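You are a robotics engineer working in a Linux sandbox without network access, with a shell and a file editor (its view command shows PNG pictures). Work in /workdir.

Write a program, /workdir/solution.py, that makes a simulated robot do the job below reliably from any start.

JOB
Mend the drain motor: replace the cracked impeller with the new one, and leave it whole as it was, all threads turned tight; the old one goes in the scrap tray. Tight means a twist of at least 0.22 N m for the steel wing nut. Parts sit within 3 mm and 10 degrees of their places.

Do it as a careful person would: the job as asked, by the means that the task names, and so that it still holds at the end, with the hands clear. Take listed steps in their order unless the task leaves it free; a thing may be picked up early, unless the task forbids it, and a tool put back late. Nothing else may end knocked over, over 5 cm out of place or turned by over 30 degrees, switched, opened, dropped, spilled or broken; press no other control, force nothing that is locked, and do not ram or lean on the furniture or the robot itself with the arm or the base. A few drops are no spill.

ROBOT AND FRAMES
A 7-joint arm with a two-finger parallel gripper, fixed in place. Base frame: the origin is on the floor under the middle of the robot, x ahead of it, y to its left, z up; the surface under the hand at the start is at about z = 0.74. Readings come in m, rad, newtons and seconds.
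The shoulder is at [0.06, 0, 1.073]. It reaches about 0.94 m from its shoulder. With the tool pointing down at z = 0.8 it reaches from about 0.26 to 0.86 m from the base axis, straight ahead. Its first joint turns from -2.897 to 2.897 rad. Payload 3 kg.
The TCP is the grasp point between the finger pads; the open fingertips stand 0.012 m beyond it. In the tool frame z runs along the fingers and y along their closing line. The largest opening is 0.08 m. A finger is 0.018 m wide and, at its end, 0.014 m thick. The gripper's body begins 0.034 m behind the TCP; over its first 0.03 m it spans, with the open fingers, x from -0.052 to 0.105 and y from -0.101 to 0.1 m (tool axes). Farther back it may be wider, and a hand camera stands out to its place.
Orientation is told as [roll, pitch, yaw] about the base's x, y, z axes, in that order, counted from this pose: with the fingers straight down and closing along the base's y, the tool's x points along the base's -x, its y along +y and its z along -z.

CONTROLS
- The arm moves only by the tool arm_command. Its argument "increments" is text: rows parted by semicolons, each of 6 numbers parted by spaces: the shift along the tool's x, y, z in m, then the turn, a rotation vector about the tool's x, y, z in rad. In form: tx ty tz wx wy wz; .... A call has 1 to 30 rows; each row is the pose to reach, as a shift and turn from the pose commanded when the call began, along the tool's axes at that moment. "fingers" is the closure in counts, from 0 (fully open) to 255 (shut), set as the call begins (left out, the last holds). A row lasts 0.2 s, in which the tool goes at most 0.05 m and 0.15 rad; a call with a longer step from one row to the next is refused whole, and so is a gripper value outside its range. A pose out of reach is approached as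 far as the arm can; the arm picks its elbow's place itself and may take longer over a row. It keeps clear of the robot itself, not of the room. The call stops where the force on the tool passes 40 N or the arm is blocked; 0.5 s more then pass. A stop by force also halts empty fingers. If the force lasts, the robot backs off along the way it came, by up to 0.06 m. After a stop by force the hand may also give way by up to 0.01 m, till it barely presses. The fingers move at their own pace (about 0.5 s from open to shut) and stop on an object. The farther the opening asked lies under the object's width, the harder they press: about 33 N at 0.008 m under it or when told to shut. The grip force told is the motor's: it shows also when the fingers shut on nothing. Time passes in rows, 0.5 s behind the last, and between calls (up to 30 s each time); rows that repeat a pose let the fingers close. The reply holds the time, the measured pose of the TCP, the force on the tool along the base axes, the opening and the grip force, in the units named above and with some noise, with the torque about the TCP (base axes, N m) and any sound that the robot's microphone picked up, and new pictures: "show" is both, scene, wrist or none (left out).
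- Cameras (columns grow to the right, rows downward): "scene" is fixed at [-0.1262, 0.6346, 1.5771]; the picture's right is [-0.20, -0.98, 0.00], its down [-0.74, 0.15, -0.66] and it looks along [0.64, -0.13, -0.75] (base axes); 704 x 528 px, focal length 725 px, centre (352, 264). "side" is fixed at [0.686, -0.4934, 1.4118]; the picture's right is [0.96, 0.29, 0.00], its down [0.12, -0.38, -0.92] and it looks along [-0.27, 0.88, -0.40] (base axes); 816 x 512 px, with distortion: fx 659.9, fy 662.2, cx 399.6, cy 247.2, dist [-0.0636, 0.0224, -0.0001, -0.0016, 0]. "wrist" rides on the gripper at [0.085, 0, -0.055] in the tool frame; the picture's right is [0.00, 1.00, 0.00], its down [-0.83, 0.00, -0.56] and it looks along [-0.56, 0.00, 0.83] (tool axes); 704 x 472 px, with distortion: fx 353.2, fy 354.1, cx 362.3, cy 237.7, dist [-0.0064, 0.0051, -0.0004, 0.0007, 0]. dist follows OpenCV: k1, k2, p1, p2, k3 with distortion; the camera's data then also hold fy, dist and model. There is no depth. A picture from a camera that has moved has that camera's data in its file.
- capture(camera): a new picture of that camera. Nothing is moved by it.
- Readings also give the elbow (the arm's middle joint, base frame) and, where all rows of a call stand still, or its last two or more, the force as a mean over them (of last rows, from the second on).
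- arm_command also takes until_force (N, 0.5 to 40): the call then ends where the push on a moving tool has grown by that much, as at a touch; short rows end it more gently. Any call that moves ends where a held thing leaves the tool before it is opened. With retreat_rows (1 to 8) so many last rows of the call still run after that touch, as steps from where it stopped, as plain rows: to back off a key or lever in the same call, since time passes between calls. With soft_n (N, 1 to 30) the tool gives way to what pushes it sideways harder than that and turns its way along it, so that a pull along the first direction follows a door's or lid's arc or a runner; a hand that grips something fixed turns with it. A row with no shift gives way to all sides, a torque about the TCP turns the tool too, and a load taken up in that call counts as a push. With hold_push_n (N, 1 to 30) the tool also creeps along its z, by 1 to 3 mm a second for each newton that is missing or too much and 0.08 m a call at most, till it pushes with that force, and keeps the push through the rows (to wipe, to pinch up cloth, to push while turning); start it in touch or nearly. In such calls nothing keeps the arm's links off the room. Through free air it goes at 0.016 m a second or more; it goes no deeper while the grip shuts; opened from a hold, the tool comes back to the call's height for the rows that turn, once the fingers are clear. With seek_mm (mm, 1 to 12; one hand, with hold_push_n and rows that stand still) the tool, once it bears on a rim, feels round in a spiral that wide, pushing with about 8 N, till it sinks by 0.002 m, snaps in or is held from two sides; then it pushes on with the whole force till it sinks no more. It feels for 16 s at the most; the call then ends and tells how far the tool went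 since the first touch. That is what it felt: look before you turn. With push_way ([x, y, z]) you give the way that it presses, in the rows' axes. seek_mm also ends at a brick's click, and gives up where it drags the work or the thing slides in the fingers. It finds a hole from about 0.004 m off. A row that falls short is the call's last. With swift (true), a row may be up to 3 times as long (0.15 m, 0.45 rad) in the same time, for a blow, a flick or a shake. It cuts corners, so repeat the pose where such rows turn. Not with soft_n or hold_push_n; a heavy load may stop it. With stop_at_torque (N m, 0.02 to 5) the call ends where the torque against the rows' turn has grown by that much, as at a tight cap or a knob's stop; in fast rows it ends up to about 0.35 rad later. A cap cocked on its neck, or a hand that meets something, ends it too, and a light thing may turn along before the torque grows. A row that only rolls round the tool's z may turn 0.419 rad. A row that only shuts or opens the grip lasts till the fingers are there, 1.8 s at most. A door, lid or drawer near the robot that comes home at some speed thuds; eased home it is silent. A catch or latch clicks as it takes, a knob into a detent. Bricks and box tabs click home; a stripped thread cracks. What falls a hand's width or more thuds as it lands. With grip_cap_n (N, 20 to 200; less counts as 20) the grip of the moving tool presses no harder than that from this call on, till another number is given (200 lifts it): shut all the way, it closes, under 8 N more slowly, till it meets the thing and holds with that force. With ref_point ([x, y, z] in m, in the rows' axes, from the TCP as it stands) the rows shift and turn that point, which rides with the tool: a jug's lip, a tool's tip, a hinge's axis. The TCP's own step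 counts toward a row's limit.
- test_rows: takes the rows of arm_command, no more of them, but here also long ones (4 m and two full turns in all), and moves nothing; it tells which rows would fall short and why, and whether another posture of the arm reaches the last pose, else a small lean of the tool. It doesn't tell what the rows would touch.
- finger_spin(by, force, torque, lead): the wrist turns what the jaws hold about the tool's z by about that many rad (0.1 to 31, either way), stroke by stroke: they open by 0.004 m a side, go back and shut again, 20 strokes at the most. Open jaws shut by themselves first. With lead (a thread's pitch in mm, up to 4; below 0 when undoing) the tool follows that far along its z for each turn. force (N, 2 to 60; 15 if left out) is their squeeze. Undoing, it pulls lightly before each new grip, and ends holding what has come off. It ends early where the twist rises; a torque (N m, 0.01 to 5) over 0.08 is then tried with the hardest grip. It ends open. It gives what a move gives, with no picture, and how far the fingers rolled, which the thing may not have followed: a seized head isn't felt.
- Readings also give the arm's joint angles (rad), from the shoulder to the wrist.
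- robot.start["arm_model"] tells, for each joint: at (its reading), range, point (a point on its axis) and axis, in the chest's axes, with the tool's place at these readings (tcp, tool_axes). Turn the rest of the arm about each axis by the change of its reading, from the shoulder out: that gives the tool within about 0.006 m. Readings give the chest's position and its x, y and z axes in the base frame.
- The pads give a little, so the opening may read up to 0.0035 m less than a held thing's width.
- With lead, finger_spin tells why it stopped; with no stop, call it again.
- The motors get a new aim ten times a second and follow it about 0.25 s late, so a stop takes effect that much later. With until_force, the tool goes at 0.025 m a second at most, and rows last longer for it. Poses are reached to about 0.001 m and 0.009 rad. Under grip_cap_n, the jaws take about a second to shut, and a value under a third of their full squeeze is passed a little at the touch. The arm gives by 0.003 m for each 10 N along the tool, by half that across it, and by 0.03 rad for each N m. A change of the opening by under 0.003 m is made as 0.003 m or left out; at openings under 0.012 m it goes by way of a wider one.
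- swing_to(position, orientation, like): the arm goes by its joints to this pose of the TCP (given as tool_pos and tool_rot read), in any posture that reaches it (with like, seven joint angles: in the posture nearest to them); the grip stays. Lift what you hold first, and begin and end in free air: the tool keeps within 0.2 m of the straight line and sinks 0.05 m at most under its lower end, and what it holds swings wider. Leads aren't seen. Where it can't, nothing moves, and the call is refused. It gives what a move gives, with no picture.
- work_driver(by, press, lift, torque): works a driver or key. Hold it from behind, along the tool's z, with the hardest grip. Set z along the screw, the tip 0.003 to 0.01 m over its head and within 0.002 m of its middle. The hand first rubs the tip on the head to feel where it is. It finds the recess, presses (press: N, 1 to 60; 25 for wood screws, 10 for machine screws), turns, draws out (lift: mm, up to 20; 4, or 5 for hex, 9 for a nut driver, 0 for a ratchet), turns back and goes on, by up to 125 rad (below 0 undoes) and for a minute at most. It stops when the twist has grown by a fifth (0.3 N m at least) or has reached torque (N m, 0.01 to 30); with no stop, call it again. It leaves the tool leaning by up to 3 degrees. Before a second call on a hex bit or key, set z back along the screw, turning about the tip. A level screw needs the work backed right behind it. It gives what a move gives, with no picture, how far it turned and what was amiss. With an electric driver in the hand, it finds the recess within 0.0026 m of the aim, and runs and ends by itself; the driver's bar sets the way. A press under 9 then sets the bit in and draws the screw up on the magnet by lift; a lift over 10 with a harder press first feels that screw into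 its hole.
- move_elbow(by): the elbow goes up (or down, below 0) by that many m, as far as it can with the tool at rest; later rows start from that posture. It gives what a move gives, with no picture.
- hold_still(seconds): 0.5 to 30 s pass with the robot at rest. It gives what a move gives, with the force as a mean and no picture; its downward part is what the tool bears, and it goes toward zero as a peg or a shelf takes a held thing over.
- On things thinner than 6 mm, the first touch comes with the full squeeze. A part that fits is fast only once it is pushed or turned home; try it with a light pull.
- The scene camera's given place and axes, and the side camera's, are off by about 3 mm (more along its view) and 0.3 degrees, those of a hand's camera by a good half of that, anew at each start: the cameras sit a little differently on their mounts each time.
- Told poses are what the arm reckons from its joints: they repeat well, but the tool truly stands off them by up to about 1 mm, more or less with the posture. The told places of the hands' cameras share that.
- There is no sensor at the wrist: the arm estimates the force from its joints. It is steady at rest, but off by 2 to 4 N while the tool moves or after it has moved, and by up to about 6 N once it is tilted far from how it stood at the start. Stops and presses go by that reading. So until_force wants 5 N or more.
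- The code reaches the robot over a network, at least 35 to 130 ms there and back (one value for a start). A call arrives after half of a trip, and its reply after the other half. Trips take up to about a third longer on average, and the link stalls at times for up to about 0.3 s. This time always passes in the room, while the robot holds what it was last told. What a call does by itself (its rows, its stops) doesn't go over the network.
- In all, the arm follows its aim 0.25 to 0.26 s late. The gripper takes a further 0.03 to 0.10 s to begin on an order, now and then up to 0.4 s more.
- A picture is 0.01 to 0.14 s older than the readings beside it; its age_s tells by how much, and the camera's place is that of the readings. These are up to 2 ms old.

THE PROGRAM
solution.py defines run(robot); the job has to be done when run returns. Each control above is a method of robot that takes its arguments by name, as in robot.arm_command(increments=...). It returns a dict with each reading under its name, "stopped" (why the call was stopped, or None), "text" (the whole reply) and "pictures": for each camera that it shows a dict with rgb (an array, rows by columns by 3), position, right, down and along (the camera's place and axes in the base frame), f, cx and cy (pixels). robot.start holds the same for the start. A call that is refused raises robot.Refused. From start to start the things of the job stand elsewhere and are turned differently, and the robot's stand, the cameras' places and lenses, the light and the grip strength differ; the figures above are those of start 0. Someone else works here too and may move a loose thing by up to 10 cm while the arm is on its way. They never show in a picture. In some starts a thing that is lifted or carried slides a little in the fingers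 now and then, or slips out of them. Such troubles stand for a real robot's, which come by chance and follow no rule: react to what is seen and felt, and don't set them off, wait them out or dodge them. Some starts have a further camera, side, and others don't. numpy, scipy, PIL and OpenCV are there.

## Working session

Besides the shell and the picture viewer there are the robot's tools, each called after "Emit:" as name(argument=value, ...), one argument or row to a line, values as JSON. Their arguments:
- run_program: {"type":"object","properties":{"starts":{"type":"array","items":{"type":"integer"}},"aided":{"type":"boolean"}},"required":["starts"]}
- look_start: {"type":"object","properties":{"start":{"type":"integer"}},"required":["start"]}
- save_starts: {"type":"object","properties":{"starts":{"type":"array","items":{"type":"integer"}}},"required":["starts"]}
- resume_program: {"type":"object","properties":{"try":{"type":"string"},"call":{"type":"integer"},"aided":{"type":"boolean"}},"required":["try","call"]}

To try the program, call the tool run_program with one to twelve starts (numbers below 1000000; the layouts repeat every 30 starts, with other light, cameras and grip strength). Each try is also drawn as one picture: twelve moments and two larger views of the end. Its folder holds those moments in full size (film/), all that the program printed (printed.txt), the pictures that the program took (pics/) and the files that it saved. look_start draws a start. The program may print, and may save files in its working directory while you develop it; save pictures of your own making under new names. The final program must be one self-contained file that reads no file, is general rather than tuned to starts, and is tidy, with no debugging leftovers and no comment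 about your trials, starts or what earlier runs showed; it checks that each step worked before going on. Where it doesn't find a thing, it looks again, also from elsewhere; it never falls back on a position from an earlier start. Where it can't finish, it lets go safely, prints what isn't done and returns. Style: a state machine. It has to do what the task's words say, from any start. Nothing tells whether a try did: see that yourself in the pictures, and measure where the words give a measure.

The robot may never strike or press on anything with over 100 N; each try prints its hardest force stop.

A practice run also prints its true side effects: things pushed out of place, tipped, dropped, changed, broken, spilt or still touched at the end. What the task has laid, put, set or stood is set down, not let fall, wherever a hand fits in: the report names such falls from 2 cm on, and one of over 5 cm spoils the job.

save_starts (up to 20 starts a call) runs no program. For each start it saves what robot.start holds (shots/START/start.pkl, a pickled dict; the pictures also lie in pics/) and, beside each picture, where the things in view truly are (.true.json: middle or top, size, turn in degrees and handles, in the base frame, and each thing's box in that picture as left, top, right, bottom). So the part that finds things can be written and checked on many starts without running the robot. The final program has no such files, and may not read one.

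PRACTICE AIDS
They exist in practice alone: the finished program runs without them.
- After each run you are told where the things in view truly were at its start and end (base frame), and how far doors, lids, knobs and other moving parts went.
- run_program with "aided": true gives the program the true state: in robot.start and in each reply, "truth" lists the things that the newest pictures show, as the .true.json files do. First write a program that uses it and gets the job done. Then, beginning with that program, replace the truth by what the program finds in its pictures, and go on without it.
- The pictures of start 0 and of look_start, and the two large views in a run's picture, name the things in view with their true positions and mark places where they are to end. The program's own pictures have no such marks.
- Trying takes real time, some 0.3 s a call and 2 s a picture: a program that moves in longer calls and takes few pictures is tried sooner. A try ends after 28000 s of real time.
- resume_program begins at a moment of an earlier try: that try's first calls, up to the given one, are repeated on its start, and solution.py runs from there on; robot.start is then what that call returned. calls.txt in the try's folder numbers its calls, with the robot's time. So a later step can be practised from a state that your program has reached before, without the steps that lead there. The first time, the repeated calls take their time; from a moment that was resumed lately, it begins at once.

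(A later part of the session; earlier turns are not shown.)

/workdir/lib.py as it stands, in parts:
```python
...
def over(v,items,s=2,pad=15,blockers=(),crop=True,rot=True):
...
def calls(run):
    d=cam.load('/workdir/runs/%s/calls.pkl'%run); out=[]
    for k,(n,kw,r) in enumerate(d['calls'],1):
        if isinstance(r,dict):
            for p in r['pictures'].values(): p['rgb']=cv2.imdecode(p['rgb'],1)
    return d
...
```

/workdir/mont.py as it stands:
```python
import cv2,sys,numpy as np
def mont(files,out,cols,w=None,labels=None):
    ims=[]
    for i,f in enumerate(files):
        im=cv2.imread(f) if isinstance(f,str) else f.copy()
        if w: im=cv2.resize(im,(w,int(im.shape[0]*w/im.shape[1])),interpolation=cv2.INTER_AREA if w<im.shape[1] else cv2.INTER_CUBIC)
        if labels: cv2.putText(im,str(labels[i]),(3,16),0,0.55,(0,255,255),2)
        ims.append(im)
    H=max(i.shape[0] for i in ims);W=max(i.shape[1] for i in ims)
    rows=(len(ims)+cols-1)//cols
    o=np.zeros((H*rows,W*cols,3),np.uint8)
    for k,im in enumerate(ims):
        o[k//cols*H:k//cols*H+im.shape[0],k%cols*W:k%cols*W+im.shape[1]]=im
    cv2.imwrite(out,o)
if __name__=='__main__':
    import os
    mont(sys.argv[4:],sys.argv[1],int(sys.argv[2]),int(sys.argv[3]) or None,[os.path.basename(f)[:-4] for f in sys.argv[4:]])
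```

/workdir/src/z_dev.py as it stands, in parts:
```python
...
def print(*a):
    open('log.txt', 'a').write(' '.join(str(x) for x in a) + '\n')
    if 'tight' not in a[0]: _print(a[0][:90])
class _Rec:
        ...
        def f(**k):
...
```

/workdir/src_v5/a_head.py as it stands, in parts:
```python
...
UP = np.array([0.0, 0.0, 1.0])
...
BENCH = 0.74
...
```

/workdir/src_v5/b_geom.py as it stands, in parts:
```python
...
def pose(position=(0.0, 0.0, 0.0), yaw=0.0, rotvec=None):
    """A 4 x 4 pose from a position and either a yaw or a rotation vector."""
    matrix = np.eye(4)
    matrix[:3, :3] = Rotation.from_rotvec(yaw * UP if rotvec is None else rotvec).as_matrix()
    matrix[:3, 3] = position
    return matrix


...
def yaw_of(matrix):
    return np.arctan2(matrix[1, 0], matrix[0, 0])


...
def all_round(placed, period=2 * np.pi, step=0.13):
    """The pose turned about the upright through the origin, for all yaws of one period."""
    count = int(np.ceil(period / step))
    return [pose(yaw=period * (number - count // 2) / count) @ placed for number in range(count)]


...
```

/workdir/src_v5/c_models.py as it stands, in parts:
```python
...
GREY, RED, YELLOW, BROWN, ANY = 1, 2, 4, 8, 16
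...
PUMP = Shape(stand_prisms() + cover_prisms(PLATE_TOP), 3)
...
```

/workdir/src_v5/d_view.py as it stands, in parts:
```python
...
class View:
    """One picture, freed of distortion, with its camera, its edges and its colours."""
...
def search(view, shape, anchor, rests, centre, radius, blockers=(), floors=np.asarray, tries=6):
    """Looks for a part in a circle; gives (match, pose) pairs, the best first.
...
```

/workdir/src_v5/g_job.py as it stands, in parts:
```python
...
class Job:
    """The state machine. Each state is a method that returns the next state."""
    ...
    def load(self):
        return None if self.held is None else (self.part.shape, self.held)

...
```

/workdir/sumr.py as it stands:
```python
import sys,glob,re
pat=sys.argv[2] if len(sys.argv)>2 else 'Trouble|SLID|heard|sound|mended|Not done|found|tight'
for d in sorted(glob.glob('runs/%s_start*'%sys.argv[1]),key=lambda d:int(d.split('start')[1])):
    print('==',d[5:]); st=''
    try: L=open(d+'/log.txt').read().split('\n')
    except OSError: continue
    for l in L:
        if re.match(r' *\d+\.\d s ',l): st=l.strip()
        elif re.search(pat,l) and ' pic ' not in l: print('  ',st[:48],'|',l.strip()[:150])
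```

Emit:
run_program(
  starts=[100,101,102,103,104,105,106,107],
  aided=true,
)

```text
start 100: the program ran to its end; ended at 554 s after 283 calls; force stops 0; side effects: none; picture: runs/021_start100/film.png
truly, at the start (base frame, m): new impeller middle [0.405, 0.356, 0.754], turned -20.0 degrees; impeller cover middle [0.179, 0.54, 0.859], turned -45.0 degrees; steel wing nut middle [0.15, 0.593, 0.872], turned -45.0 degrees; steel wing nut middle [0.232, 0.511, 0.872], turned -45.0 degrees; scrap tray top [0.274, 0.438, 0.744], turned -134.0 degrees; feed board middle [0.453, 0.233, 0.746], turned 45.0 degrees; feed board middle [0.506, 0.18, 0.746], turned 45.0 degrees; pressure bar middle [0.552, 0.134, 0.747], turned 45.0 degrees
truly, at the end (base frame, m): new impeller middle [0.191, 0.552, 0.84], turned 45.0 degrees; impeller cover middle [0.251, 0.244, 0.775], turned -79.0 degrees; steel wing nut middle [0.071, 0.671, 0.75], turned 0.0 degrees; steel wing nut middle [0.07, 0.431, 0.75], turned 15.0 degrees; cracked impeller middle [0.275, 0.437, 0.758], turned -60.0 degrees; scrap tray top [0.274, 0.438, 0.744], turned -134.0 degrees; drain motor leaflet middle [0.338, 0.694, 0.873], turned -49.0 degrees; scrap tray middle [0.274, 0.438, 0.754], turned -134.0 degrees
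Trouble: the hand did not arrive (injected).
aborted
real 972 cpu 70

start 101: the program ran to its end; ended at 443 s after 241 calls; force stops 0; side effects: none; picture: runs/021_start101/film.png
truly, at the start (base frame, m): new impeller middle [0.501, 0.524, 0.754], turned -5.0 degrees; impeller cover middle [0.215, 0.646, 0.859], turned -45.0 degrees; steel wing nut middle [0.185, 0.699, 0.872], turned -45.0 degrees; steel wing nut middle [0.267, 0.617, 0.872], turned -45.0 degrees; scrap tray top [0.331, 0.508, 0.744], turned -62.0 degrees
truly, at the end (base frame, m): new impeller middle [0.226, 0.657, 0.84], turned 45.0 degrees; impeller cover middle [-0.037, 0.658, 0.775], turned -30.0 degrees; steel wing nut middle [0.106, 0.537, 0.75], turned 15.0 degrees; steel wing nut middle [0.18, 0.493, 0.75], turned 30.0 degrees; cracked impeller middle [0.332, 0.509, 0.758], turned -60.0 degrees; scrap tray top [0.331, 0.508, 0.744], turned -62.0 degrees; drain motor leaflet middle [0.394, 0.804, 0.873], turned -44.0 degrees; scrap tray middle [0.331, 0.508, 0.754], turned -62.0 degrees
Trouble: the hand did not arrive (injected).
aborted
real 779 cpu 43

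start 102: the program ran to its end; ended at 620 s after 300 calls; force stops 0; side effects: none; picture: runs/021_start102/film.png
truly, at the start (base frame, m): new impeller middle [0.478, 0.555, 0.754], turned -69.0 degrees; impeller cover middle [0.25, 0.611, 0.859], turned -45.0 degrees; steel wing nut middle [0.221, 0.663, 0.872], turned -45.0 degrees; steel wing nut middle [0.303, 0.581, 0.872], turned -45.0 degrees; scrap tray top [0.359, 0.466, 0.744], turned -99.0 degrees; scrap tray middle [0.359, 0.466, 0.754], turned -99.0 degrees; feed board middle [0.523, 0.304, 0.746], turned 45.0 degrees
truly, at the end (base frame, m): new impeller middle [0.261, 0.622, 0.84], turned -45.0 degrees; impeller cover middle [0.22, 0.868, 0.775], turned 159.0 degrees; steel wing nut middle [0.141, 0.502, 0.75], turned 16.0 degrees; steel wing nut middle [0.096, 0.577, 0.75], turned 45.0 degrees; cracked impeller middle [0.357, 0.466, 0.758], turned -60.0 degrees; scrap tray top [0.359, 0.466, 0.744], turned -99.0 degrees; scrap tray middle [0.359, 0.466, 0.754], turned -99.0 degrees; drain motor leaflet middle [0.454, 0.81, 0.873], turned -45.0 degrees
Trouble: the hand did not arrive (injected).
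Trouble: the hand did not arrive (injected).
Trouble: the hand did not arrive (injected).
aborted
real 1133 cpu 170

start 103: the program ran to its end; ended at 314 s after 93 calls; force stops 0; side effects: none; picture: runs/021_start103/film.png
truly, at the start (base frame, m): new impeller middle [0.383, 0.569, 0.754], turned -137.0 degrees; impeller cover middle [0.144, 0.646, 0.859], turned -45.0 degrees; steel wing nut middle [0.115, 0.699, 0.872], turned -45.0 degrees; steel wing nut middle [0.197, 0.617, 0.872], turned -45.0 degrees; scrap tray top [0.247, 0.489, 0.744], turned 61.0 degrees
truly, at the end (base frame, m): new impeller middle [0.383, 0.569, 0.754], turned -137.0 degrees; impeller cover middle [0.144, 0.646, 0.859], turned -45.0 degrees; steel wing nut middle [0.115, 0.699, 0.872], turned -45.0 degrees; steel wing nut middle [0.197, 0.617, 0.872], turned -45.0 degrees; scrap tray top [0.247, 0.489, 0.744], turned 61.0 degrees
Trouble: the hand did not arrive (None).
Trouble: the hand did not arrive (None).
Trouble: the hand did not arrive (None).
Trouble: the hand did not arrive (None).
Trouble: the hand did not arrive (None).
Trouble: the hand did not arrive (None).
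Trouble: the hand did not arrive (None).
Trouble: the hand did not arrive (None).
Trouble: the hand did not arrive (None).
Trouble: the hand did not arrive (None).
Trouble: the hand did not arrive (None).
Trouble: the hand did not arrive (None).
Trouble: the hand did not arrive (None).
Trouble: the hand did not arrive (None).
Trouble: the hand did not arrive (None).
Trouble: the hand did not arrive (None).
Trouble: the hand did not arrive (None).
Trouble: the hand did not arrive (None).
Trouble: the hand did not arrive (None).
Trouble: the hand did not arrive (None).
Trouble: the hand did not arrive (None).
Trouble: the hand did not arrive (None).
Trouble: the hand did not arrive (None).
Trouble: the hand did not arrive (None).
Trouble: the hand did not arrive (None).
Trouble: the hand did not arrive (None).
Trouble: the hand did not arrive (None).
Trouble: the hand did not arrive (None).
Trouble: the hand did not arrive (None).
Trouble: the hand did not arrive (None).
Trouble: the hand did not arrive (None).
Trouble: the hand did not arrive (None).
Trouble: the hand did not arrive (None).
Trouble: the hand did not arrive (None).
Trouble: the hand did not arrive (None).
Trouble: the hand did not arrive (None).
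Trouble: the hand did not arrive (None).
Trouble: the hand did not arrive (None).
Trouble: the hand did not arrive (None).
Trouble: the hand did not arrive (None).
Trouble: the hand did not arrive (None).
Trouble: the hand did not arrive (None).
Trouble: the hand did not arrive (None).
Trouble: the hand did not arrive (None).
Trouble: the hand did not arrive (None).
Trouble: the hand did not arrive (None).
The drain motor is not mended.
Not done: the left wing nut is fast on the pump, not on the bench.
Not done: the right wing nut is fast on the pump, not on the bench.
Not done: the cover is fast on the pump, not on the bench.
Not done: the cracked impeller is fast on the pump, not in the scrap tray.
Not done: the new impeller is not found, not fast on the pump.
Not done: the cover and the wing nuts are not put back over a new impeller.
real 534 cpu 222

start 104: the program ran to its end; ended at 546 s after 277 calls; force stops 0; side effects: none; picture: runs/021_start104/film.png
truly, at the start (base frame, m): new impeller middle [0.405, 0.449, 0.754], turned 31.0 degrees; impeller cover middle [0.25, 0.682, 0.859], turned -45.0 degrees; steel wing nut middle [0.221, 0.734, 0.872], turned -45.0 degrees; steel wing nut middle [0.303, 0.652, 0.872], turned -45.0 degrees; scrap tray top [0.35, 0.575, 0.744], turned 40.0 degrees
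truly, at the end (base frame, m): new impeller middle [0.261, 0.693, 0.84], turned 45.0 degrees; impeller cover middle [0.057, 0.773, 0.775], turned -61.0 degrees; steel wing nut middle [0.142, 0.572, 0.75], turned 15.0 degrees; steel wing nut middle [0.108, 0.629, 0.747], turned 28.0 degrees; cracked impeller middle [0.35, 0.576, 0.758], turned -60.0 degrees; scrap tray top [0.35, 0.575, 0.744], turned 40.0 degrees; drain motor leaflet middle [0.397, 0.832, 0.873], turned -55.0 degrees; scrap tray middle [0.35, 0.575, 0.754], turned 40.0 degrees
Trouble: the hand did not arrive (injected).
Trouble: the hand did not arrive (injected).
aborted
real 917 cpu 68

start 105: the program ran to its end; ended at 562 s after 291 calls; force stops 0; side effects: none; picture: runs/021_start105/film.png
truly, at the start (base frame, m): new impeller middle [0.358, 0.368, 0.754], turned 151.0 degrees; impeller cover middle [0.25, 0.611, 0.859], turned -45.0 degrees; steel wing nut middle [0.221, 0.663, 0.872], turned -45.0 degrees; steel wing nut middle [0.303, 0.581, 0.872], turned -45.0 degrees; scrap tray top [0.4, 0.557, 0.744], turned 89.0 degrees
truly, at the end (base frame, m): new impeller middle [0.262, 0.622, 0.84], turned 135.0 degrees; impeller cover middle [0.029, 0.669, 0.775], turned -30.0 degrees; steel wing nut middle [0.156, 0.535, 0.75], turned 18.0 degrees; steel wing nut middle [0.216, 0.456, 0.75], turned 30.0 degrees; cracked impeller middle [0.4, 0.558, 0.758], turned -60.0 degrees; scrap tray top [0.4, 0.557, 0.744], turned 89.0 degrees; scrap tray middle [0.4, 0.557, 0.754], turned 89.0 degrees; drain motor leaflet middle [0.424, 0.839, 0.873], turned -45.0 degrees
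Trouble: the hand did not arrive (injected).
aborted
real 1036 cpu 149

start 106: the program ran to its end; ended at 1686 s after 662 calls; force stops 0; side effects: none; picture: runs/021_start106/film.png
truly, at the start (base frame, m): new impeller middle [0.467, 0.617, 0.754], turned -147.0 degrees; impeller cover middle [0.286, 0.646, 0.859], turned -45.0 degrees; steel wing nut middle [0.256, 0.699, 0.872], turned -45.0 degrees; steel wing nut middle [0.338, 0.617, 0.872], turned -45.0 degrees; scrap tray top [0.571, 0.523, 0.744], turned 141.0 degrees
truly, at the end (base frame, m): new impeller middle [0.297, 0.657, 0.84], turned 45.0 degrees; impeller cover middle [0.034, 0.659, 0.775], turned -30.0 degrees; steel wing nut middle [0.418, 0.538, 0.75], turned 0.0 degrees; steel wing nut middle [0.176, 0.537, 0.75], turned 14.0 degrees; scrap tray top [0.571, 0.523, 0.744], turned 141.0 degrees; drain motor leaflet middle [0.445, 0.877, 0.873], turned -42.0 degrees; scrap tray middle [0.571, 0.523, 0.754], turned 141.0 degrees
Trouble: the hand did not arrive (injected).
Trouble: the hand did not arrive (injected).
Trouble: the hand did not arrive (injected).
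aborted
real 2413 cpu 428

start 107: the program ran to its end; ended at 876 s after 438 calls; force stops 0; side effects: none; picture: runs/021_start107/film.png
truly, at the start (base frame, m): new impeller middle [0.786, 0.153, 0.754], turned 83.0 degrees; impeller cover middle [0.659, 0.205, 0.859], turned -90.0 degrees; steel wing nut middle [0.675, 0.263, 0.872], turned -90.0 degrees; steel wing nut middle [0.675, 0.147, 0.872], turned -90.0 degrees; scrap tray top [0.731, -0.01, 0.744], turned 45.0 degrees
truly, at the end (base frame, m): new impeller middle [0.675, 0.205, 0.84], turned 90.0 degrees; impeller cover middle [0.72, 0.381, 0.775], turned -75.0 degrees; steel wing nut middle [0.555, 0.085, 0.75], turned -1.0 degrees; steel wing nut middle [0.555, 0.325, 0.75], turned -15.0 degrees; cracked impeller middle [0.732, -0.007, 0.758], turned -105.0 degrees; scrap tray top [0.731, -0.01, 0.744], turned 45.0 degrees; drain motor leaflet middle [0.939, 0.205, 0.873], turned -90.0 degrees; scrap tray middle [0.731, -0.01, 0.754], turned 45.0 degrees
Trouble: the hand did not arrive (injected).
Trouble: the hand did not arrive (injected).
Trouble: the new impeller does not come free.
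aborted
real 1434 cpu 182
```

```bash
cd /workdir; grep -v ' pic ' runs/021_start103/log.txt | head -30 | cut -c1-180; python3 sumr.py 021 'INJECT|Trouble|found|spot|search |SLID|left the tool|grip .* awk [1-9]' | grep -v 'arrive (None)' | grep -v 'injected' | cut -c1-210
```

```text
   0.0 s  find_pump  #0 cpu 0
Trouble: the hand did not arrive (None).
   9.7 s  recover  #2 cpu 6
   9.7 s  find_pump  #2 cpu 6
Trouble: the hand did not arrive (None).
  16.9 s  recover  #4 cpu 11
  16.9 s  find_pump  #4 cpu 11
Trouble: the hand did not arrive (None).
  24.4 s  recover  #6 cpu 17
  24.4 s  find_pump  #6 cpu 17
Trouble: the hand did not arrive (None).
  31.4 s  recover  #8 cpu 22
  31.4 s  find_pump  #8 cpu 22
Trouble: the hand did not arrive (None).
  37.9 s  recover  #10 cpu 26
  37.9 s  find_pump  #10 cpu 26
Trouble: the hand did not arrive (None).
  44.2 s  recover  #12 cpu 31
  44.2 s  find_pump  #12 cpu 31
Trouble: the hand did not arrive (None).
  50.7 s  recover  #14 cpu 35
  50.7 s  find_pump  #14 cpu 35
Trouble: the hand did not arrive (None).
  57.3 s  recover  #16 cpu 40
  57.3 s  find_pump  #16 cpu 40
Trouble: the hand did not arrive (None).
  64.1 s  recover  #18 cpu 45
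  64.1 s  find_pump  #18 cpu 45
Trouble: the hand did not arrive (None).
  70.7 s  recover  #20 cpu 50
== 021_start100
   345.8 s  park cover #181 cpu 31 | INJECT drop cover [-0.026  0.029  0.141]
   356.0 s  search cover #187 cpu 31 | spot [-0.188  0.116  0.007] 0.217
   356.0 s  search cover #187 cpu 31 | spot [-0.128  0.169  0.007] 0.217
   356.0 s  search cover #187 cpu 31 | spot [-0.28   0.2    0.007] 0.177
   356.0 s  search cover #187 cpu 31 | spot [-0.199  0.211  0.007] 0.148
   356.0 s  search cover #187 cpu 31 | search cover 0.78
   356.0 s  search cover #187 cpu 31 | found cover ASTRAY [-0.0403  0.5201  0.7753] 135.0 ('truth', [-0.032, 0.531, 0.766], 136) [nan nan nan nan]
   390.1 s  approach cover #203 cpu 50 | grip cover room 20.0 awk 9 w 32 1.0
   428.2 s  park cover #214 cpu 56 | hold cover 0.42 [ 0.3  0.  -2.4] [ 0.   -0.01  0.01] 0.0175 SLID
   445.5 s  approach cover #223 cpu 60 | grip cover room 12.4 awk 5.49 w 27 48.0
== 021_start101
   157.9 s  park left wing nut #82 cpu 25 | INJECT drop left wing nut [-0.169 -0.001  0.071]
   170.0 s  search left wing nut #88 cpu 26 | spot [-0.18  -0.004  0.007] 0.217
   170.0 s  search left wing nut #88 cpu 26 | search left wing nut 0.62
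   170.0 s  search left wing nut #88 cpu 26 | found left wing nut BENCH [0.1052 0.5371 0.7505] 0.0 ('truth', [0.106, 0.537, 0.75], 0) [nan nan nan nan]
== 021_start102
   158.8 s  park left wing nut #81 cpu 25 | INJECT drop left wing nut [-0.17  -0.001  0.141]
   170.1 s  search left wing nut #87 cpu 26 | spot [-0.18  -0.004  0.007] 0.217
   170.1 s  search left wing nut #87 cpu 26 | search left wing nut 0.6
   170.1 s  search left wing nut #87 cpu 26 | search left wing nut 0.6
   170.1 s  search left wing nut #87 cpu 26 | search left wing nut 0.6
   170.1 s  search left wing nut #87 cpu 26 | found left wing nut BENCH [0.14   0.5028 0.7505] 0.0 ('truth', [0.141, 0.502, 0.75], 0) [nan nan nan nan]
   401.3 s  park right wing nut #193 cpu 133 | INJECT drop right wing nut [-0.014 -0.024  0.161]
   411.8 s  search right wing nut #199 cpu 133 | search right wing nut 0.66
   411.8 s  search right wing nut #199 cpu 133 | found right wing nut ASTRAY [0.2658 0.5959 0.8723] 0.0 ('truth', [0.266, 0.595, 0.872], 0) [nan nan nan nan]
   446.3 s  approach right wing nut #215 cpu 146 | grip right wing nut room 9.5 awk 1.51 w 38 0.0
   507.8 s  park cover #242 cpu 151 | INJECT drop cover [0.005 0.09  0.141]
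   517.1 s  search cover #247 cpu 152 | spot [0.137 0.153 0.007] 0.217
   517.1 s  search cover #247 cpu 152 | spot [0.102 0.23  0.007] 0.217
   517.1 s  search cover #247 cpu 152 | spot [0.183 0.22  0.007] 0.217
   517.1 s  search cover #247 cpu 152 | search cover 0.72
   517.1 s  search cover #247 cpu 152 | found cover BENCH [0.2131 0.8533 0.775 ] 0.0 ('truth', [0.22, 0.868, 0.775], 0) [nan nan nan nan]
== 021_start103
   305.8 s  find_pump  #90 cpu 218 | Not done: the new impeller is not found, not fast on the pump.
== 021_start104
   307.8 s  park right wing nut #162 cpu 29 | INJECT drop right wing nut [-0.149  0.085  0.161]
   320.6 s  search right wing nut #168 cpu 30 | spot [-0.163  0.085  0.007] 0.217
   320.6 s  search right wing nut #168 cpu 30 | search right wing nut 0.64
   320.6 s  search right wing nut #168 cpu 30 | found right wing nut BENCH [0.0976 0.6473 0.7505] 0.0 ('truth', [0.097, 0.648, 0.75], 0) [nan nan nan nan]
   383.8 s  park cover #195 cpu 40 | INJECT drop cover [-0.057  0.079  0.141]
   393.7 s  search cover #200 cpu 41 | spot [-0.244  0.053  0.007] 0.217
   393.7 s  search cover #200 cpu 41 | spot [-0.163  0.056  0.007] 0.217
   393.7 s  search cover #200 cpu 41 | spot [-0.241  0.134  0.007] 0.168
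   393.7 s  search cover #200 cpu 41 | spot [-0.435  0.116  0.007] 0.125
   393.7 s  search cover #200 cpu 41 | search cover 0.75
   393.7 s  search cover #200 cpu 41 | found cover ASTRAY [0.0436 0.609  0.7788] 90.0 ('truth', [0.043, 0.602, 0.792], 90) [nan nan nan nan]
   424.3 s  approach cover #214 cpu 58 | grip cover room 17.6 awk 2.15 w 27 33.0
== 021_start105
   180.4 s  park left wing nut #94 cpu 26 | INJECT drop left wing nut [-0.132  0.014  0.141]
   190.8 s  search left wing nut #100 cpu 27 | spot [-0.148  0.015  0.007] 0.217
   190.8 s  search left wing nut #100 cpu 27 | search left wing nut 0.59
   190.8 s  search left wing nut #100 cpu 27 | search left wing nut 0.59
   190.8 s  search left wing nut #100 cpu 27 | search left wing nut 0.59
   190.8 s  search left wing nut #100 cpu 27 | found left wing nut BENCH [0.1552 0.5345 0.7505] 0.0 ('truth', [0.156, 0.535, 0.75], 0) [nan nan nan nan]
== 021_start106
   387.0 s  scrap cracked impeller #206 cpu 37 | INJECT drop cracked impeller [ 0.06  -0.179  0.152]
   397.6 s  search cracked impeller #211 cpu 37 | spot [ 0.054 -0.194  0.007] 0.217
   397.6 s  search cracked impeller #211 cpu 37 | spot [-0.213  0.162  0.007] 0.124
   397.6 s  search cracked impeller #211 cpu 37 | search cracked impeller 0.72
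   397.6 s  search cracked impeller #211 cpu 37 | found cracked impeller BENCH [0.467  0.5737 0.754 ] 0.0 ('truth', [0.467, 0.573, 0.755], 3) [nan nan nan nan]
   467.6 s  lift cracked impeller #234 cpu 62 | hold cracked impeller 0.82 [-1.3 -0.2  1.9] [ 0.   -0.02 -0.01] 0.0148 SLID
   504.3 s  fit new impeller #259 cpu 65 | INJECT drop new impeller [ 0.04  -0.067  0.159]
   514.7 s  search new impeller #264 cpu 66 | spot [ 0.061 -0.173  0.007] 0.177
   514.7 s  search new impeller #264 cpu 66 | spot [-0.209  0.159  0.007] 0.119
   514.7 s  search new impeller #264 cpu 66 | search new impeller 0.82
   514.7 s  search new impeller #264 cpu 66 | found new impeller BENCH [0.4773 0.6006 0.754 ] 0.0 ('truth', [0.477, 0.6, 0.754], 0) [nan nan nan nan]
   575.9 s  fit new impeller #291 cpu 78 | INJECT drop new impeller [ 0.087 -0.168  0.071]
   585.1 s  search new impeller #297 cpu 78 | spot [ 0.099 -0.177  0.007] 0.125
   585.1 s  search new impeller #297 cpu 78 | spot [-0.213  0.162  0.007] 0.117
   585.1 s  search new impeller #297 cpu 78 | spot [-0.131  0.145  0.007] 0.108
   585.1 s  search new impeller #297 cpu 78 | search new impeller 0.45
   585.1 s  search new impeller #297 cpu 78 | search new impeller 0.48
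   585.1 s  search new impeller #297 cpu 78 | search new impeller 0.49
   585.1 s  search new impeller #297 cpu 78 | search new impeller 0.52
   585.1 s  search new impeller #297 cpu 78 | found new impeller ASTRAY [0.3057 0.6399 0.8452] 179.0 ('truth', [0.474, 0.615, 0.754], 0) [nan nan nan nan]
   677.9 s  approach new impeller #331 cpu 111 | grip new impeller room 13.3 awk 8.42 w 52 22.0
   694.9 s  search new impeller #336 cpu 113 | spot [-0.213  0.162  0.007] 0.122
   694.9 s  search new impeller #336 cpu 113 | spot [ 0.099 -0.177  0.007] 0.114
   694.9 s  search new impeller #336 cpu 113 | spot [-0.131  0.145  0.007] 0.105
   694.9 s  search new impeller #336 cpu 113 | search new impeller 0.45
   694.9 s  search new impeller #336 cpu 113 | search new impeller 0.48
   694.9 s  search new impeller #336 cpu 113 | search new impeller 0.52
   694.9 s  search new impeller #336 cpu 113 | search new impeller 0.52
   694.9 s  search new impeller #336 cpu 113 | found new impeller ASTRAY [0.07   0.6573 0.7568] 130.0 ('truth', [0.474, 0.615, 0.754], 0) [nan nan nan nan]
   791.2 s  approach new impeller #371 cpu 144 | grip new impeller room 6.3 awk 9 w 43 4.0
   809.7 s  search new impeller #374 cpu 148 | spot [ 0.099 -0.177  0.007] 0.125
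   809.7 s  search new impeller #374 cpu 148 | spot [-0.213  0.162  0.007] 0.122
   809.7 s  search new impeller #374 cpu 148 | spot [-0.131  0.145  0.007] 0.101
   809.7 s  search new impeller #374 cpu 148 | search new impeller 0.47
   809.7 s  search new impeller #374 cpu 148 | search new impeller 0.48
   809.7 s  search new impeller #374 cpu 148 | search new impeller 0.48
   809.7 s  search new impeller #374 cpu 148 | search new impeller 0.5
   809.7 s  search new impeller #374 cpu 148 | found new impeller ASTRAY [0.3115 0.672  0.845 ] 179.0 ('truth', [0.474, 0.615, 0.754], 0) [nan nan nan nan]
   903.2 s  approach new impeller #408 cpu 177 | grip new impeller room 12.2 awk 7.95 w 52 30.0
   919.5 s  search new impeller #413 cpu 179 | spot [ 0.099 -0.177  0.007] 0.125
   919.5 s  search new impeller #413 cpu 179 | spot [-0.213  0.162  0.007] 0.117
   919.5 s  search new impeller #413 cpu 179 | search new impeller 0.45
   919.5 s  search new impeller #413 cpu 179 | search new impeller 0.51
   919.5 s  search new impeller #413 cpu 179 | search new impeller 0.51
   919.5 s  search new impeller #413 cpu 179 | found new impeller ASTRAY [0.2791 0.6583 0.8462] 180.0 ('truth', [0.474, 0.615, 0.754], 0) [nan nan nan nan]
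   997.9 s  approach new impeller #442 cpu 203 | grip new impeller room 11.6 awk 8.15 w 52 22.0
   1013.4 s  search new impeller #446 cpu 205 | spot [ 0.099 -0.177  0.007] 0.124
   1013.4 s  search new impeller #446 cpu 205 | spot [-0.209  0.159  0.007] 0.121
   1013.4 s  search new impeller #446 cpu 205 | search new impeller 0.45
   1013.4 s  search new impeller #446 cpu 205 | search new impeller 0.51
   1013.4 s  search new impeller #446 cpu 205 | search new impeller 0.51
   1013.4 s  search new impeller #446 cpu 205 | found new impeller ASTRAY [0.0176 0.6603 0.7572] 138.0 ('truth', [0.474, 0.615, 0.754], 0) [nan nan nan nan]
   1087.5 s  approach new impeller #473 cpu 230 | grip new impeller room 16.9 awk 9 w 38 26.0
   1109.8 s  search new impeller #477 cpu 233 | spot [ 0.099 -0.177  0.007] 0.125
   1109.8 s  search new impeller #477 cpu 233 | spot [-0.209  0.159  0.007] 0.119
   1109.8 s  search new impeller #477 cpu 233 | search new impeller 0.45
   1109.8 s  search new impeller #477 cpu 233 | search new impeller 0.45
   1109.8 s  search new impeller #477 cpu 233 | search new impeller 0.47
   1109.8 s  search new impeller #477 cpu 233 | found new impeller ASTRAY [0.3058 0.6397 0.8454] 179.0 ('truth', [0.474, 0.615, 0.754], 0) [nan nan nan nan]
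   1187.1 s  approach new impeller #504 cpu 259 | grip new impeller room 13.3 awk 8.42 w 52 22.0
   1205.7 s  search new impeller #511 cpu 261 | spot [ 0.099 -0.177  0.007] 0.125
   1205.7 s  search new impeller #511 cpu 261 | spot [-0.213  0.162  0.007] 0.124
   1205.7 s  search new impeller #511 cpu 261 | spot [-0.131  0.145  0.007] 0.11
   1205.7 s  search new impeller #511 cpu 261 | search new impeller 0.45
   1205.7 s  search new impeller #511 cpu 261 | search new impeller 0.49
   1205.7 s  search new impeller #511 cpu 261 | search new impeller 0.49
   1205.7 s  search new impeller #511 cpu 261 | search new impeller 0.49
   1205.7 s  search new impeller #511 cpu 261 | found new impeller ASTRAY [0.0211 0.6539 0.757 ] 135.0 ('truth', [0.474, 0.615, 0.754], 0) [nan nan nan nan]
   1302.0 s  approach new impeller #546 cpu 293 | grip new impeller room 10.3 awk 9 w 34 1.0
   1319.9 s  search new impeller #548 cpu 296 | spot [-0.213  0.162  0.007] 0.125
   1319.9 s  search new impeller #548 cpu 296 | spot [ 0.099 -0.177  0.007] 0.121
   1319.9 s  search new impeller #548 cpu 296 | spot [-0.131  0.145  0.007] 0.101
   1319.9 s  search new impeller #548 cpu 296 | search new impeller 0.45
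   1319.9 s  search new impeller #548 cpu 296 | search new impeller 0.45
   1319.9 s  search new impeller #548 cpu 296 | search new impeller 0.45
   1319.9 s  search new impeller #548 cpu 296 | search new impeller 0.45
   1319.9 s  search new impeller #548 cpu 296 | found new impeller ASTRAY [0.021  0.6549 0.7569] 137.0 ('truth', [0.474, 0.615, 0.754], 0) [nan nan nan nan]
   1418.7 s  approach new impeller #585 cpu 329 | grip new impeller room 8.8 awk 9 w 42 3.0
   1436.6 s  search new impeller #587 cpu 332 | spot [ 0.099 -0.177  0.007] 0.125
   1436.6 s  search new impeller #587 cpu 332 | spot [-0.209  0.159  0.007] 0.125
   1436.6 s  search new impeller #587 cpu 332 | search new impeller 0.45
   1436.6 s  search new impeller #587 cpu 332 | search new impeller 0.45
   1436.6 s  search new impeller #587 cpu 332 | search new impeller 0.45
   1518.5 s  comb new impeller #617 cpu 358 | search new impeller 0.45
   1518.5 s  comb new impeller #617 cpu 358 | search new impeller 0.45
   1518.5 s  comb new impeller #617 cpu 358 | search new impeller 0.45
   1518.5 s  comb new impeller #617 cpu 358 | search new impeller 0.73
   1518.5 s  comb new impeller #617 cpu 358 | found new impeller BENCH [0.4738 0.6156 0.754 ] 0.0 ('truth', [0.474, 0.615, 0.754], 0) [nan]
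== 021_start107
   399.5 s  approach new impeller #216 cpu 40 | grip new impeller room 11.8 awk 1.09 w 20 5.0
   451.4 s  fit new impeller #246 cpu 45 | INJECT drop new impeller [-0.092 -0.025  0.118]
   462.0 s  search new impeller #252 cpu 45 | spot [-0.09  -0.035  0.007] 0.217
   462.0 s  search new impeller #252 cpu 45 | spot [0.055 0.13  0.007] 0.142
   462.0 s  search new impeller #252 cpu 45 | search new impeller 0.79
   462.0 s  search new impeller #252 cpu 45 | found new impeller BENCH [0.5849 0.1798 0.754 ] 0.0 ('truth', [0.585, 0.18, 0.754], 0) [nan nan nan nan]
   498.6 s  approach new impeller #269 cpu 61 | grip new impeller room 8.2 awk 1.5 w 15 15.0
   556.3 s  lift new impeller #299 cpu 66 | hold new impeller 0.75 [-0.4 -0.2 -2.8] [ 0.    0.02 -0.  ] 0.0146 SLID
   560.2 s  fit new impeller #302 cpu 66 | INJECT drop new impeller [-0.037 -0.01   0.118]
   570.6 s  search new impeller #307 cpu 66 | spot [-0.04 -0.03  0.04] 0.177
   570.6 s  search new impeller #307 cpu 66 | spot [0.055 0.13  0.007] 0.142
   570.6 s  search new impeller #307 cpu 66 | search new impeller 0.8
   570.6 s  search new impeller #307 cpu 66 | found new impeller ASTRAY [0.6402 0.1953 0.8124] 180.0 ('truth', [0.64, 0.195, 0.838], 0) [nan nan nan nan]
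   601.0 s  approach new impeller #322 cpu 79 | grip new impeller room 6.7 awk 9 w 52 11.0
   623.5 s  approach new impeller #325 cpu 86 | grip new impeller room 6.2 awk 9 w 52 12.0
   636.8 s  approach new impeller #331 cpu 94 | grip new impeller room 6.2 awk 9 w 52 12.0
   645.4 s  approach new impeller #334 cpu 101 | grip new impeller room 6.2 awk 9 w 52 7.0
   654.5 s  approach new impeller #337 cpu 108 | grip new impeller room 6.6 awk 9 w 52 12.0
   663.6 s  approach new impeller #340 cpu 116 | grip new impeller room 6.0 awk 9 w 52 11.0
   682.3 s  lift new impeller #349 cpu 124 | Trouble: the new impeller does not come free.
   689.5 s  search new impeller #353 cpu 124 | spot [-0.045 -0.03   0.04 ] 0.177
   689.5 s  search new impeller #353 cpu 124 | spot [0.055 0.13  0.007] 0.138
   689.5 s  search new impeller #353 cpu 124 | search new impeller 0.74
   689.5 s  search new impeller #353 cpu 124 | found new impeller ASTRAY [0.6381 0.1951 0.8124] 179.0 ('truth', [0.638, 0.195, 0.838], 0) [nan nan nan nan]
   718.8 s  approach new impeller #367 cpu 125 | grip new impeller room 6.2 awk 9 w 51 9.0
   728.9 s  approach new impeller #370 cpu 132 | grip new impeller room 6.1 awk 9 w 51 11.0
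   742.9 s  approach new impeller #376 cpu 141 | grip new impeller room 6.4 awk 9 w 52 3.0
   751.4 s  approach new impeller #378 cpu 148 | grip new impeller room 6.1 awk 9 w 52 1.0
   760.7 s  approach new impeller #380 cpu 155 | grip new impeller room 9.8 awk 9 w 52 9.0
   774.3 s  approach new impeller #386 cpu 163 | grip new impeller room 7.7 awk 9 w 51 10.0
   808.6 s  search new impeller #407 cpu 172 | spot [-0.2    0.01   0.007] 0.217
   808.6 s  search new impeller #407 cpu 172 | spot [0.055 0.13  0.007] 0.151
   808.6 s  search new impeller #407 cpu 172 | search new impeller 0.74
   808.6 s  search new impeller #407 cpu 172 | found new impeller BENCH [0.4967 0.2106 0.754 ] 0.0 ('truth', [0.497, 0.211, 0.754], 0) [nan nan nan nan]
```

```bash
cd /workdir; cat > t34.py <<'EOF'
from lib import *
d=calls('021_start103'); s=d['start']
print(s['tool_pos'],s['joint angles'],s['chest position'],list(s['pictures']))
for k in range(4):
    n,kw,r=d['calls'][k]; print(n,len(kw['increments'].split(';')),r['tool_pos'],r['tool_rot'],r['joint angles'],r['text'][-330:])
import types
j=Job(types.SimpleNamespace(start=s)); ims=[]
for n,p in s['pictures'].items():
    v=View(p); f=search(v, PUMP, ((-60, 0, 106), YELLOW), all_round(pose(BENCH * UP)), j.arm.shoulder, 0.9)
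    print(n,[(round(m,2),P[:2,3],np.degrees(yaw_of(P)).round()) for m,P in f[:3]])
    ims.append(cv2.resize(over(v,[(PUMP,f[0][1])] if f else [],s=1,crop=False,rot=False),(640,460)))
cv2.imwrite('o.png',np.hstack(ims))
EOF
OMP_NUM_THREADS=1 python3 t34.py; grep -n -A32 '585.1 s  search' runs/021_start106/log.txt | grep -v ' pic ' | cut -c1-150
```

```text
[-0.1642, 0.3762, 1.0983] [1.005, -0.649, 0.946, 2.342, 0.541, 1.264, 1.662] [-0.0, 0.0001, 1.0729] ['scene', 'wrist', 'side']
arm_command 3 [-0.1644, 0.376, 1.1498] [0.0, 0.0, 0.0] [1.007, -0.665, 0.881, 2.236, 0.506, 1.393, 1.672] 0, -0.2]
wrist_torque: [0.08, 0.13, 0.0]
width: 0.08
finger_force: 0.0
joint angles: [1.007, -0.665, 0.881, 2.236, 0.506, 1.393, 1.672]
elbow: [-0.0762, -0.0959, 1.354]
joints allow a turn about the tool's z of: [0.873, -0.349]
chest position: [-0.0, 0.0001, 1.0729]
chest axes: [[1.0, 0.0, 0.0], [0.0, 1.0, 0.0], [0.0, 0.0, 1.0]]
arm_command 8 [-0.033, 0.4876, 1.1499] [-0.002, 0.005, 0.527] [-0.122, -1.398, 1.018, 1.972, 1.164, 2.0, 0.384] : [-0.233, 0.1071, 1.1702]
out of reach, approached as far as the arm can: row 5 (row 5: the arm would meet the robot's body; short by 0.012 m and 0.035 rad)
joints allow a turn about the tool's z of: [0.0, 0.0]
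chest position: [0.0001, 0.0001, 1.0729]
chest axes: [[1.0, -0.0001, -0.0001], [0.0001, 1.0, 0.0], [0.0001, 0.0, 1.0]]
arm_command 2 [-0.0337, 0.4865, 1.1497] [0.0, 0.004, 0.524] [-0.117, -1.401, 1.014, 1.977, 1.164, 1.998, 0.387]  -1.0, 0.8]
wrist_torque: [-0.03, 0.07, 0.05]
width: 0.08
finger_force: 0.1
joint angles: [-0.117, -1.401, 1.014, 1.977, 1.164, 1.998, 0.387]
elbow: [-0.2339, 0.1049, 1.169]
joints allow a turn about the tool's z of: [0.0, 0.0]
chest position: [-0.0, 0.0001, 1.0729]
chest axes: [[1.0, 0.0, 0.0], [0.0, 1.0, 0.0], [0.0, 0.0, 1.0]]
arm_command 4 [-0.0328, 0.4874, 1.1497] [0.0, 0.004, 0.524] [-0.12, -1.398, 1.016, 1.974, 1.164, 1.997, 0.386] 997, 0.386]
elbow: [-0.233, 0.106, 1.1701]
out of reach, approached as far as the arm can: row 1 (row 1: the arm would meet the robot's body; short by 0.027 m and 0.087 rad)
joints allow a turn about the tool's z of: [0.0, 0.0]
chest position: [-0.0, 0.0001, 1.0729]
chest axes: [[1.0, 0.0, 0.0], [0.0, 1.0, 0.0], [0.0, 0.0, 1.0]]
scene [(np.float64(0.66), array([0.152, 0.662]), np.float64(45.0)), (np.float64(0.66), array([0.152, 0.662]), np.float64(45.0)), (np.float64(0.33), array([0.152, 0.662]), np.float64(25.0))]
wrist [(np.float64(0.46), array([0.156, 0.659]), np.float64(45.0)), (np.float64(0.29), array([0.216, 0.88 ]), np.float64(-159.0)), (np.float64(0.27), array([0.216, 0.853]), np.float64(-135.0))]
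side [(np.float64(0.61), array([0.152, 0.662]), np.float64(46.0)), (np.float64(0.37), array([0.148, 0.658]), np.float64(39.0)), (np.float64(0.28), array([0.152, 0.669]), np.float64(60.0))]
312: 585.1 s  search new impeller #297 cpu 78
317-      spot [ 0.099 -0.177  0.007] 0.125
318-      spot [-0.213  0.162  0.007] 0.117
319-      spot [-0.131  0.145  0.007] 0.108
323-        cand 0.22 [0.476 0.599 0.753] 10.0 False
324-        cand 0.14 [0.297 0.658 0.841] 1.0 True
325-        cand 0.38 [0.48  0.623 0.752] 165.0 True
326-        cand 0.4 [0.485 0.616 0.754] 168.0 True
327-        cand 0.4 [0.485 0.616 0.754] 168.0 True
328-        cand 0.52 [0.475 0.61  0.739] 174.0 False
329-        cand 0.5 [0.475 0.61  0.739] 174.0 False
330-        cand 0.5 [0.475 0.61  0.739] 174.0 False
331-        cand 0.36 [0.47  0.615 0.756] 168.0 True
332-        cand 0.37 [0.471 0.616 0.754] 167.0 True
333-        cand 0.37 [0.471 0.616 0.754] 167.0 True
334-        cand 0.15 [0.423 0.536 0.765] 140.0 True
335-        cand 0.11 [0.424 0.535 0.767] 121.0 True
336-        cand 0.13 [0.428 0.537 0.767] 142.0 True
337-        cand 0.15 [0.404 0.549 0.767] 86.0 True
338-        cand 0.1 [0.42  0.535 0.769] 123.0 True
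339-        cand 0.1 [0.421 0.539 0.769] 179.0 True
340-        cand 0.12 [0.423 0.54  0.776] 142.0 True
341-        cand 0.12 [0.424 0.538 0.774] 9.0 True
342-        cand 0.11 [0.417 0.546 0.775] 146.0 False
343-        cand 0.23 [0.417 0.539 0.784] 86.0 True
344-        cand 0.12 [0.416 0.543 0.766] 140.0 True
```

View /workdir/o.png

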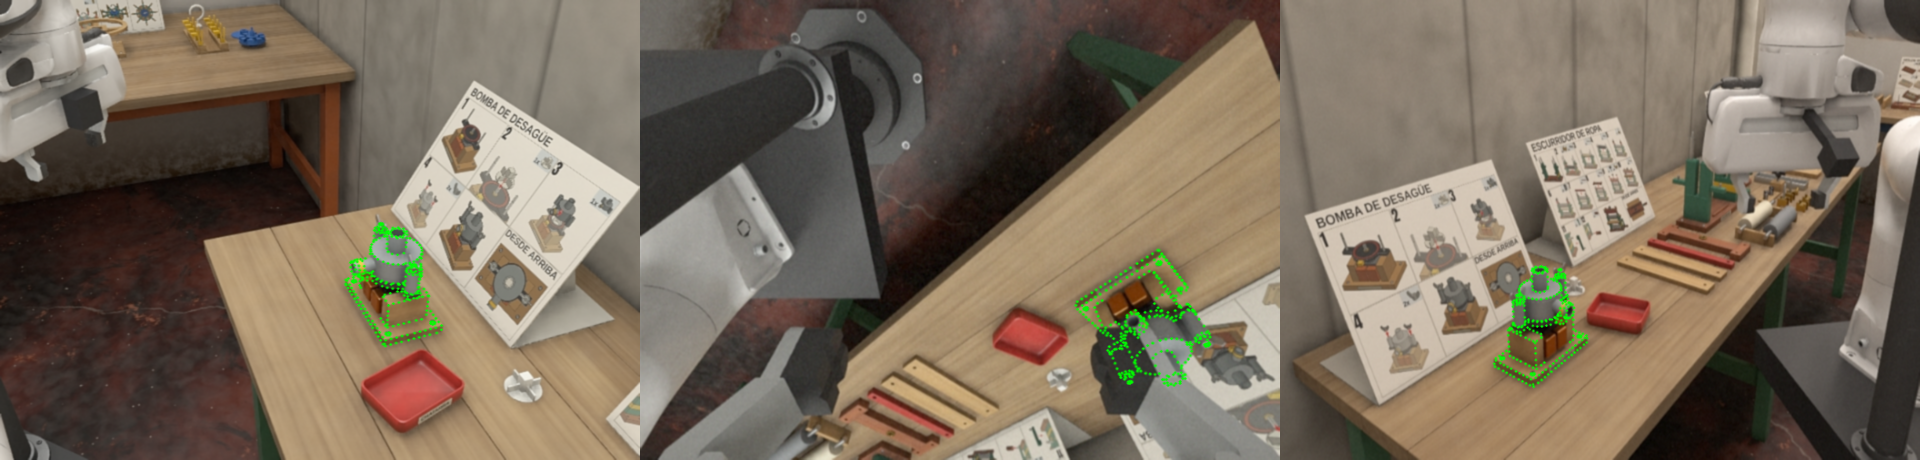

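```bash
cd /workdir; cat > t35.py <<'EOF'
import pickle,glob,numpy as np
np.set_printoptions(precision=2,suppress=True,linewidth=200)
for s in range(40):
    d=pickle.load(open('shots/%d/start.pkl'%s,'rb')); print(s,np.array(d['tool_pos']),np.array(d['joint angles']),np.array(d['arm_model']['point'][0]),np.array(d['arm_model']['range'][6]))
for f in sorted(glob.glob('runs/021_*/calls.pkl'))+['runs/016_start13/calls.pkl']:
    d=pickle.load(open(f,'rb')); s=d['start']; print(f[5:17],np.array(s['tool_pos']),np.array(s['joint angles']),'|',*[np.array(r['joint angles']) for n,k,r in d['calls'][1:2]])
EOF
python3 t35.py; grep -l swing_to runs/*/calls.txt | head
```

```text
0 [0.34 0.29 1.13] [ 0.79 -0.49  0.02  2.4   0.01  1.23  0.8 ] [0.06 0.   0.  ] [-3.65  2.08]
1 [0.51 0.21 1.11] [ 0.42 -0.18  0.02  2.17  0.    1.16  0.43] [0.06 0.   0.  ] [-3.65  2.08]
2 [-0.01  0.46  1.11] [ 0.85 -0.42  0.77  2.27  0.31  1.2   1.46] [0.06 0.   0.  ] [-3.65  2.08]
3 [0.51 0.22 1.07] [ 0.45 -0.14  0.    2.24  0.    1.05  0.46] [0.06 0.   0.  ] [-3.65  2.08]
4 [0.04 0.42 1.1 ] [ 1.1  -0.48  0.47  2.43  0.23  1.16  1.43] [0.06 0.   0.  ] [-3.65  2.08]
5 [-0.03  0.43  1.08] [ 1.06 -0.44  0.65  2.4   0.29  1.12  1.54] [0.06 0.   0.  ] [-3.65  2.08]
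6 [-0.08  0.41  1.09] [ 1.45 -0.39  0.41  2.39  0.17  1.12  1.75] [0.06 0.   0.  ] [-3.65  2.08]
7 [0.52 0.2  1.09] [ 0.4  -0.16  0.    2.21  0.    1.09  0.41] [0.06 0.   0.  ] [-3.65  2.08]
8 [0.16 0.46 1.17] [ 1.32 -0.29  0.03  2.12  0.01  1.31  1.34] [0.06 0.   0.  ] [-3.65  2.08]
9 [0.36 0.21 1.11] [ 0.67 -0.59 -0.05  2.54 -0.03  1.19  0.64] [0.06 0.   0.  ] [-3.65  2.08]
10 [0.47 0.2  1.12] [ 0.44 -0.31  0.02  2.28  0.01  1.18  0.45] [0.06 0.   0.  ] [-3.65  2.08]
11 [0.29 0.48 1.12] [ 1.08 -0.08  0.03  2.04  0.    1.18  1.11] [0.06 0.   0.  ] [-3.65  2.08]
12 [0.41 0.34 1.17] [ 0.73 -0.24  0.03  2.07  0.01  1.32  0.76] [0.06 0.   0.  ] [-3.65  2.08]
13 [0.15 0.35 1.11] [ 1.29 -0.6   0.02  2.55  0.01  1.19  1.3 ] [0.06 0.   0.  ] [-3.65  2.08]
14 [0.05 0.53 1.11] [ 1.26 -0.1   0.32  2.08  0.04  1.16  1.56] [0.06 0.   0.  ] [-3.65  2.08]
15 [-0.12  0.44  1.14] [ 1.65 -0.28  0.27  2.18  0.08  1.24  1.89] [0.06 0.   0.  ] [-3.65  2.08]
16 [0.03 0.52 1.12] [ 0.92 -0.16  0.67  2.09  0.11  1.18  1.55] [0.06 0.   0.  ] [-3.65  2.08]
17 [0.48 0.07 1.1 ] [ 0.15 -0.39  0.02  2.4   0.01  1.14  0.17] [0.06 0.   0.  ] [-3.65  2.08]
18 [0.36 0.32 1.16] [ 0.78 -0.37  0.03  2.22  0.01  1.29  0.8 ] [0.06 0.   0.  ] [-3.65  2.08]
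19 [0.08 0.52 1.16] [ 1.24 -0.12  0.27  1.98  0.04  1.28  1.5 ] [0.06 0.   0.  ] [-3.65  2.08]
20 [ 0.35 -0.17  1.13] [-0.35 -0.72 -0.15  2.58 -0.1   1.28 -0.44] [0.06 0.   0.  ] [-3.65  2.08]
21 [0.47 0.23 1.13] [ 0.49 -0.26  0.02  2.2   0.01  1.21  0.51] [0.06 0.   0.  ] [-3.65  2.08]
22 [-0.1   0.47  1.16] [ 1.03 -0.28  0.78  2.05  0.2   1.3   1.74] [0.06 0.   0.  ] [-3.65  2.08]
23 [ 0.48 -0.24  1.12] [ 0.28 -0.32 -0.74  2.18 -0.23  1.21 -0.35] [0.06 0.   0.  ] [-3.65  2.08]
24 [0.47 0.29 1.13] [ 0.6  -0.18  0.01  2.11  0.    1.21  0.61] [0.06 0.   0.  ] [-3.65  2.08]
25 [0.5  0.07 1.11] [ 0.15 -0.34  0.02  2.32  0.01  1.16  0.16] [0.06 0.   0.  ] [-3.65  2.08]
26 [ 0.45 -0.17  1.08] [-0.15 -0.38 -0.23  2.43 -0.09  1.09 -0.33] [0.06 0.   0.  ] [-3.65  2.08]
27 [0.06 0.44 1.15] [ 1.14 -0.42  0.38  2.28  0.16  1.26  1.43] [0.06 0.   0.  ] [-3.65  2.08]
28 [-0.05  0.4   1.16] [ 1.28 -0.53  0.46  2.3   0.23  1.33  1.62] [0.06 0.   0.  ] [-3.65  2.08]
29 [0.17 0.44 1.17] [ 1.3  -0.35  0.03  2.18  0.01  1.3   1.32] [0.06 0.   0.  ] [-3.65  2.08]
30 [-0.05  0.47  1.12] [ 0.92 -0.35  0.79  2.2   0.27  1.21  1.58] [0.06 0.   0.  ] [-3.65  2.08]
31 [-0.07  0.49  1.1 ] [ 0.86 -0.22  0.92  2.15  0.19  1.14  1.68] [0.06 0.   0.  ] [-3.65  2.08]
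32 [0.35 0.33 1.08] [ 0.85 -0.32  0.    2.39  0.    1.07  0.85] [0.06 0.   0.  ] [-3.65  2.08]
33 [0.   0.53 1.14] [ 0.6  -0.19  1.01  2.    0.17  1.24  1.55] [0.06 0.   0.  ] [-3.65  2.08]
34 [0.44 0.24 1.15] [ 0.54 -0.34  0.02  2.22  0.01  1.26  0.56] [0.06 0.   0.  ] [-3.65  2.08]
35 [0.36 0.39 1.13] [ 0.91 -0.2   0.01  2.14  0.    1.21  0.92] [0.06 0.   0.  ] [-3.65  2.08]
36 [-0.06  0.38  1.16] [ 1.55 -0.53  0.28  2.35  0.14  1.31  1.75] [0.06 0.   0.  ] [-3.65  2.08]
37 [0.35 0.33 1.11] [ 0.84 -0.34  0.01  2.34  0.01  1.15  0.85] [0.06 0.   0.  ] [-3.65  2.08]
38 [0.4  0.16 1.16] [ 0.38 -0.59  0.05  2.4   0.03  1.33  0.42] [0.06 0.   0.  ] [-3.65  2.08]
39 [0.39 0.14 1.14] [ 0.37 -0.65  0.04  2.49  0.02  1.3   0.39] [0.06 0.   0.  ] [-3.65  2.08]
021_start100 [0.45 0.19 1.16] [ 0.41 -0.4   0.03  2.25  0.01  1.29  0.44] | [ 0.86 -0.47  0.58  2.26  0.27  1.29  0.53]
021_start101 [0.12 0.42 1.17] [ 1.33 -0.45  0.09  2.27  0.04  1.32  1.4 ] | [ 1.4  -0.07  0.09  1.95  0.01  1.27  0.7 ]
021_start102 [0.3  0.38 1.11] [ 1.23 -0.33 -0.19  2.3  -0.07  1.16  1.07] | [ 1.41 -0.17 -0.01  2.06 -0.    1.25  0.63]
021_start103 [-0.16  0.38  1.1 ] [ 1.   -0.65  0.95  2.34  0.54  1.26  1.66] | [-0.12 -1.4   1.02  1.97  1.16  2.    0.38]
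021_start104 [0.29 0.41 1.17] [ 1.04 -0.27  0.02  2.11  0.01  1.3   1.05] | [ 1.21  0.04  0.22  1.82 -0.01  1.28  0.66]
021_start105 [0.24 0.31 1.16] [ 0.13 -0.84  0.66  2.4   0.48  1.48  0.56] | [ 0.15 -0.42  1.1   2.03  0.38  1.32  0.34]
021_start106 [0.4  0.12 1.17] [ 0.26 -0.63  0.06  2.41  0.04  1.37  0.3 ] | [ 0.64 -0.05  0.69  1.91  0.03  1.27  0.53]
021_start107 [0.39 0.18 1.09] [ 0.46 -0.54  0.04  2.56  0.02  1.12  0.49] | [ 0.41 -0.2   0.01  2.09  0.    1.25  0.43]
016_start13/ [0.15 0.35 1.11] [ 1.29 -0.6   0.02  2.55  0.01  1.19  1.3 ] | [ 1.45 -0.1   0.16  1.98  0.02  1.26  0.82]
```

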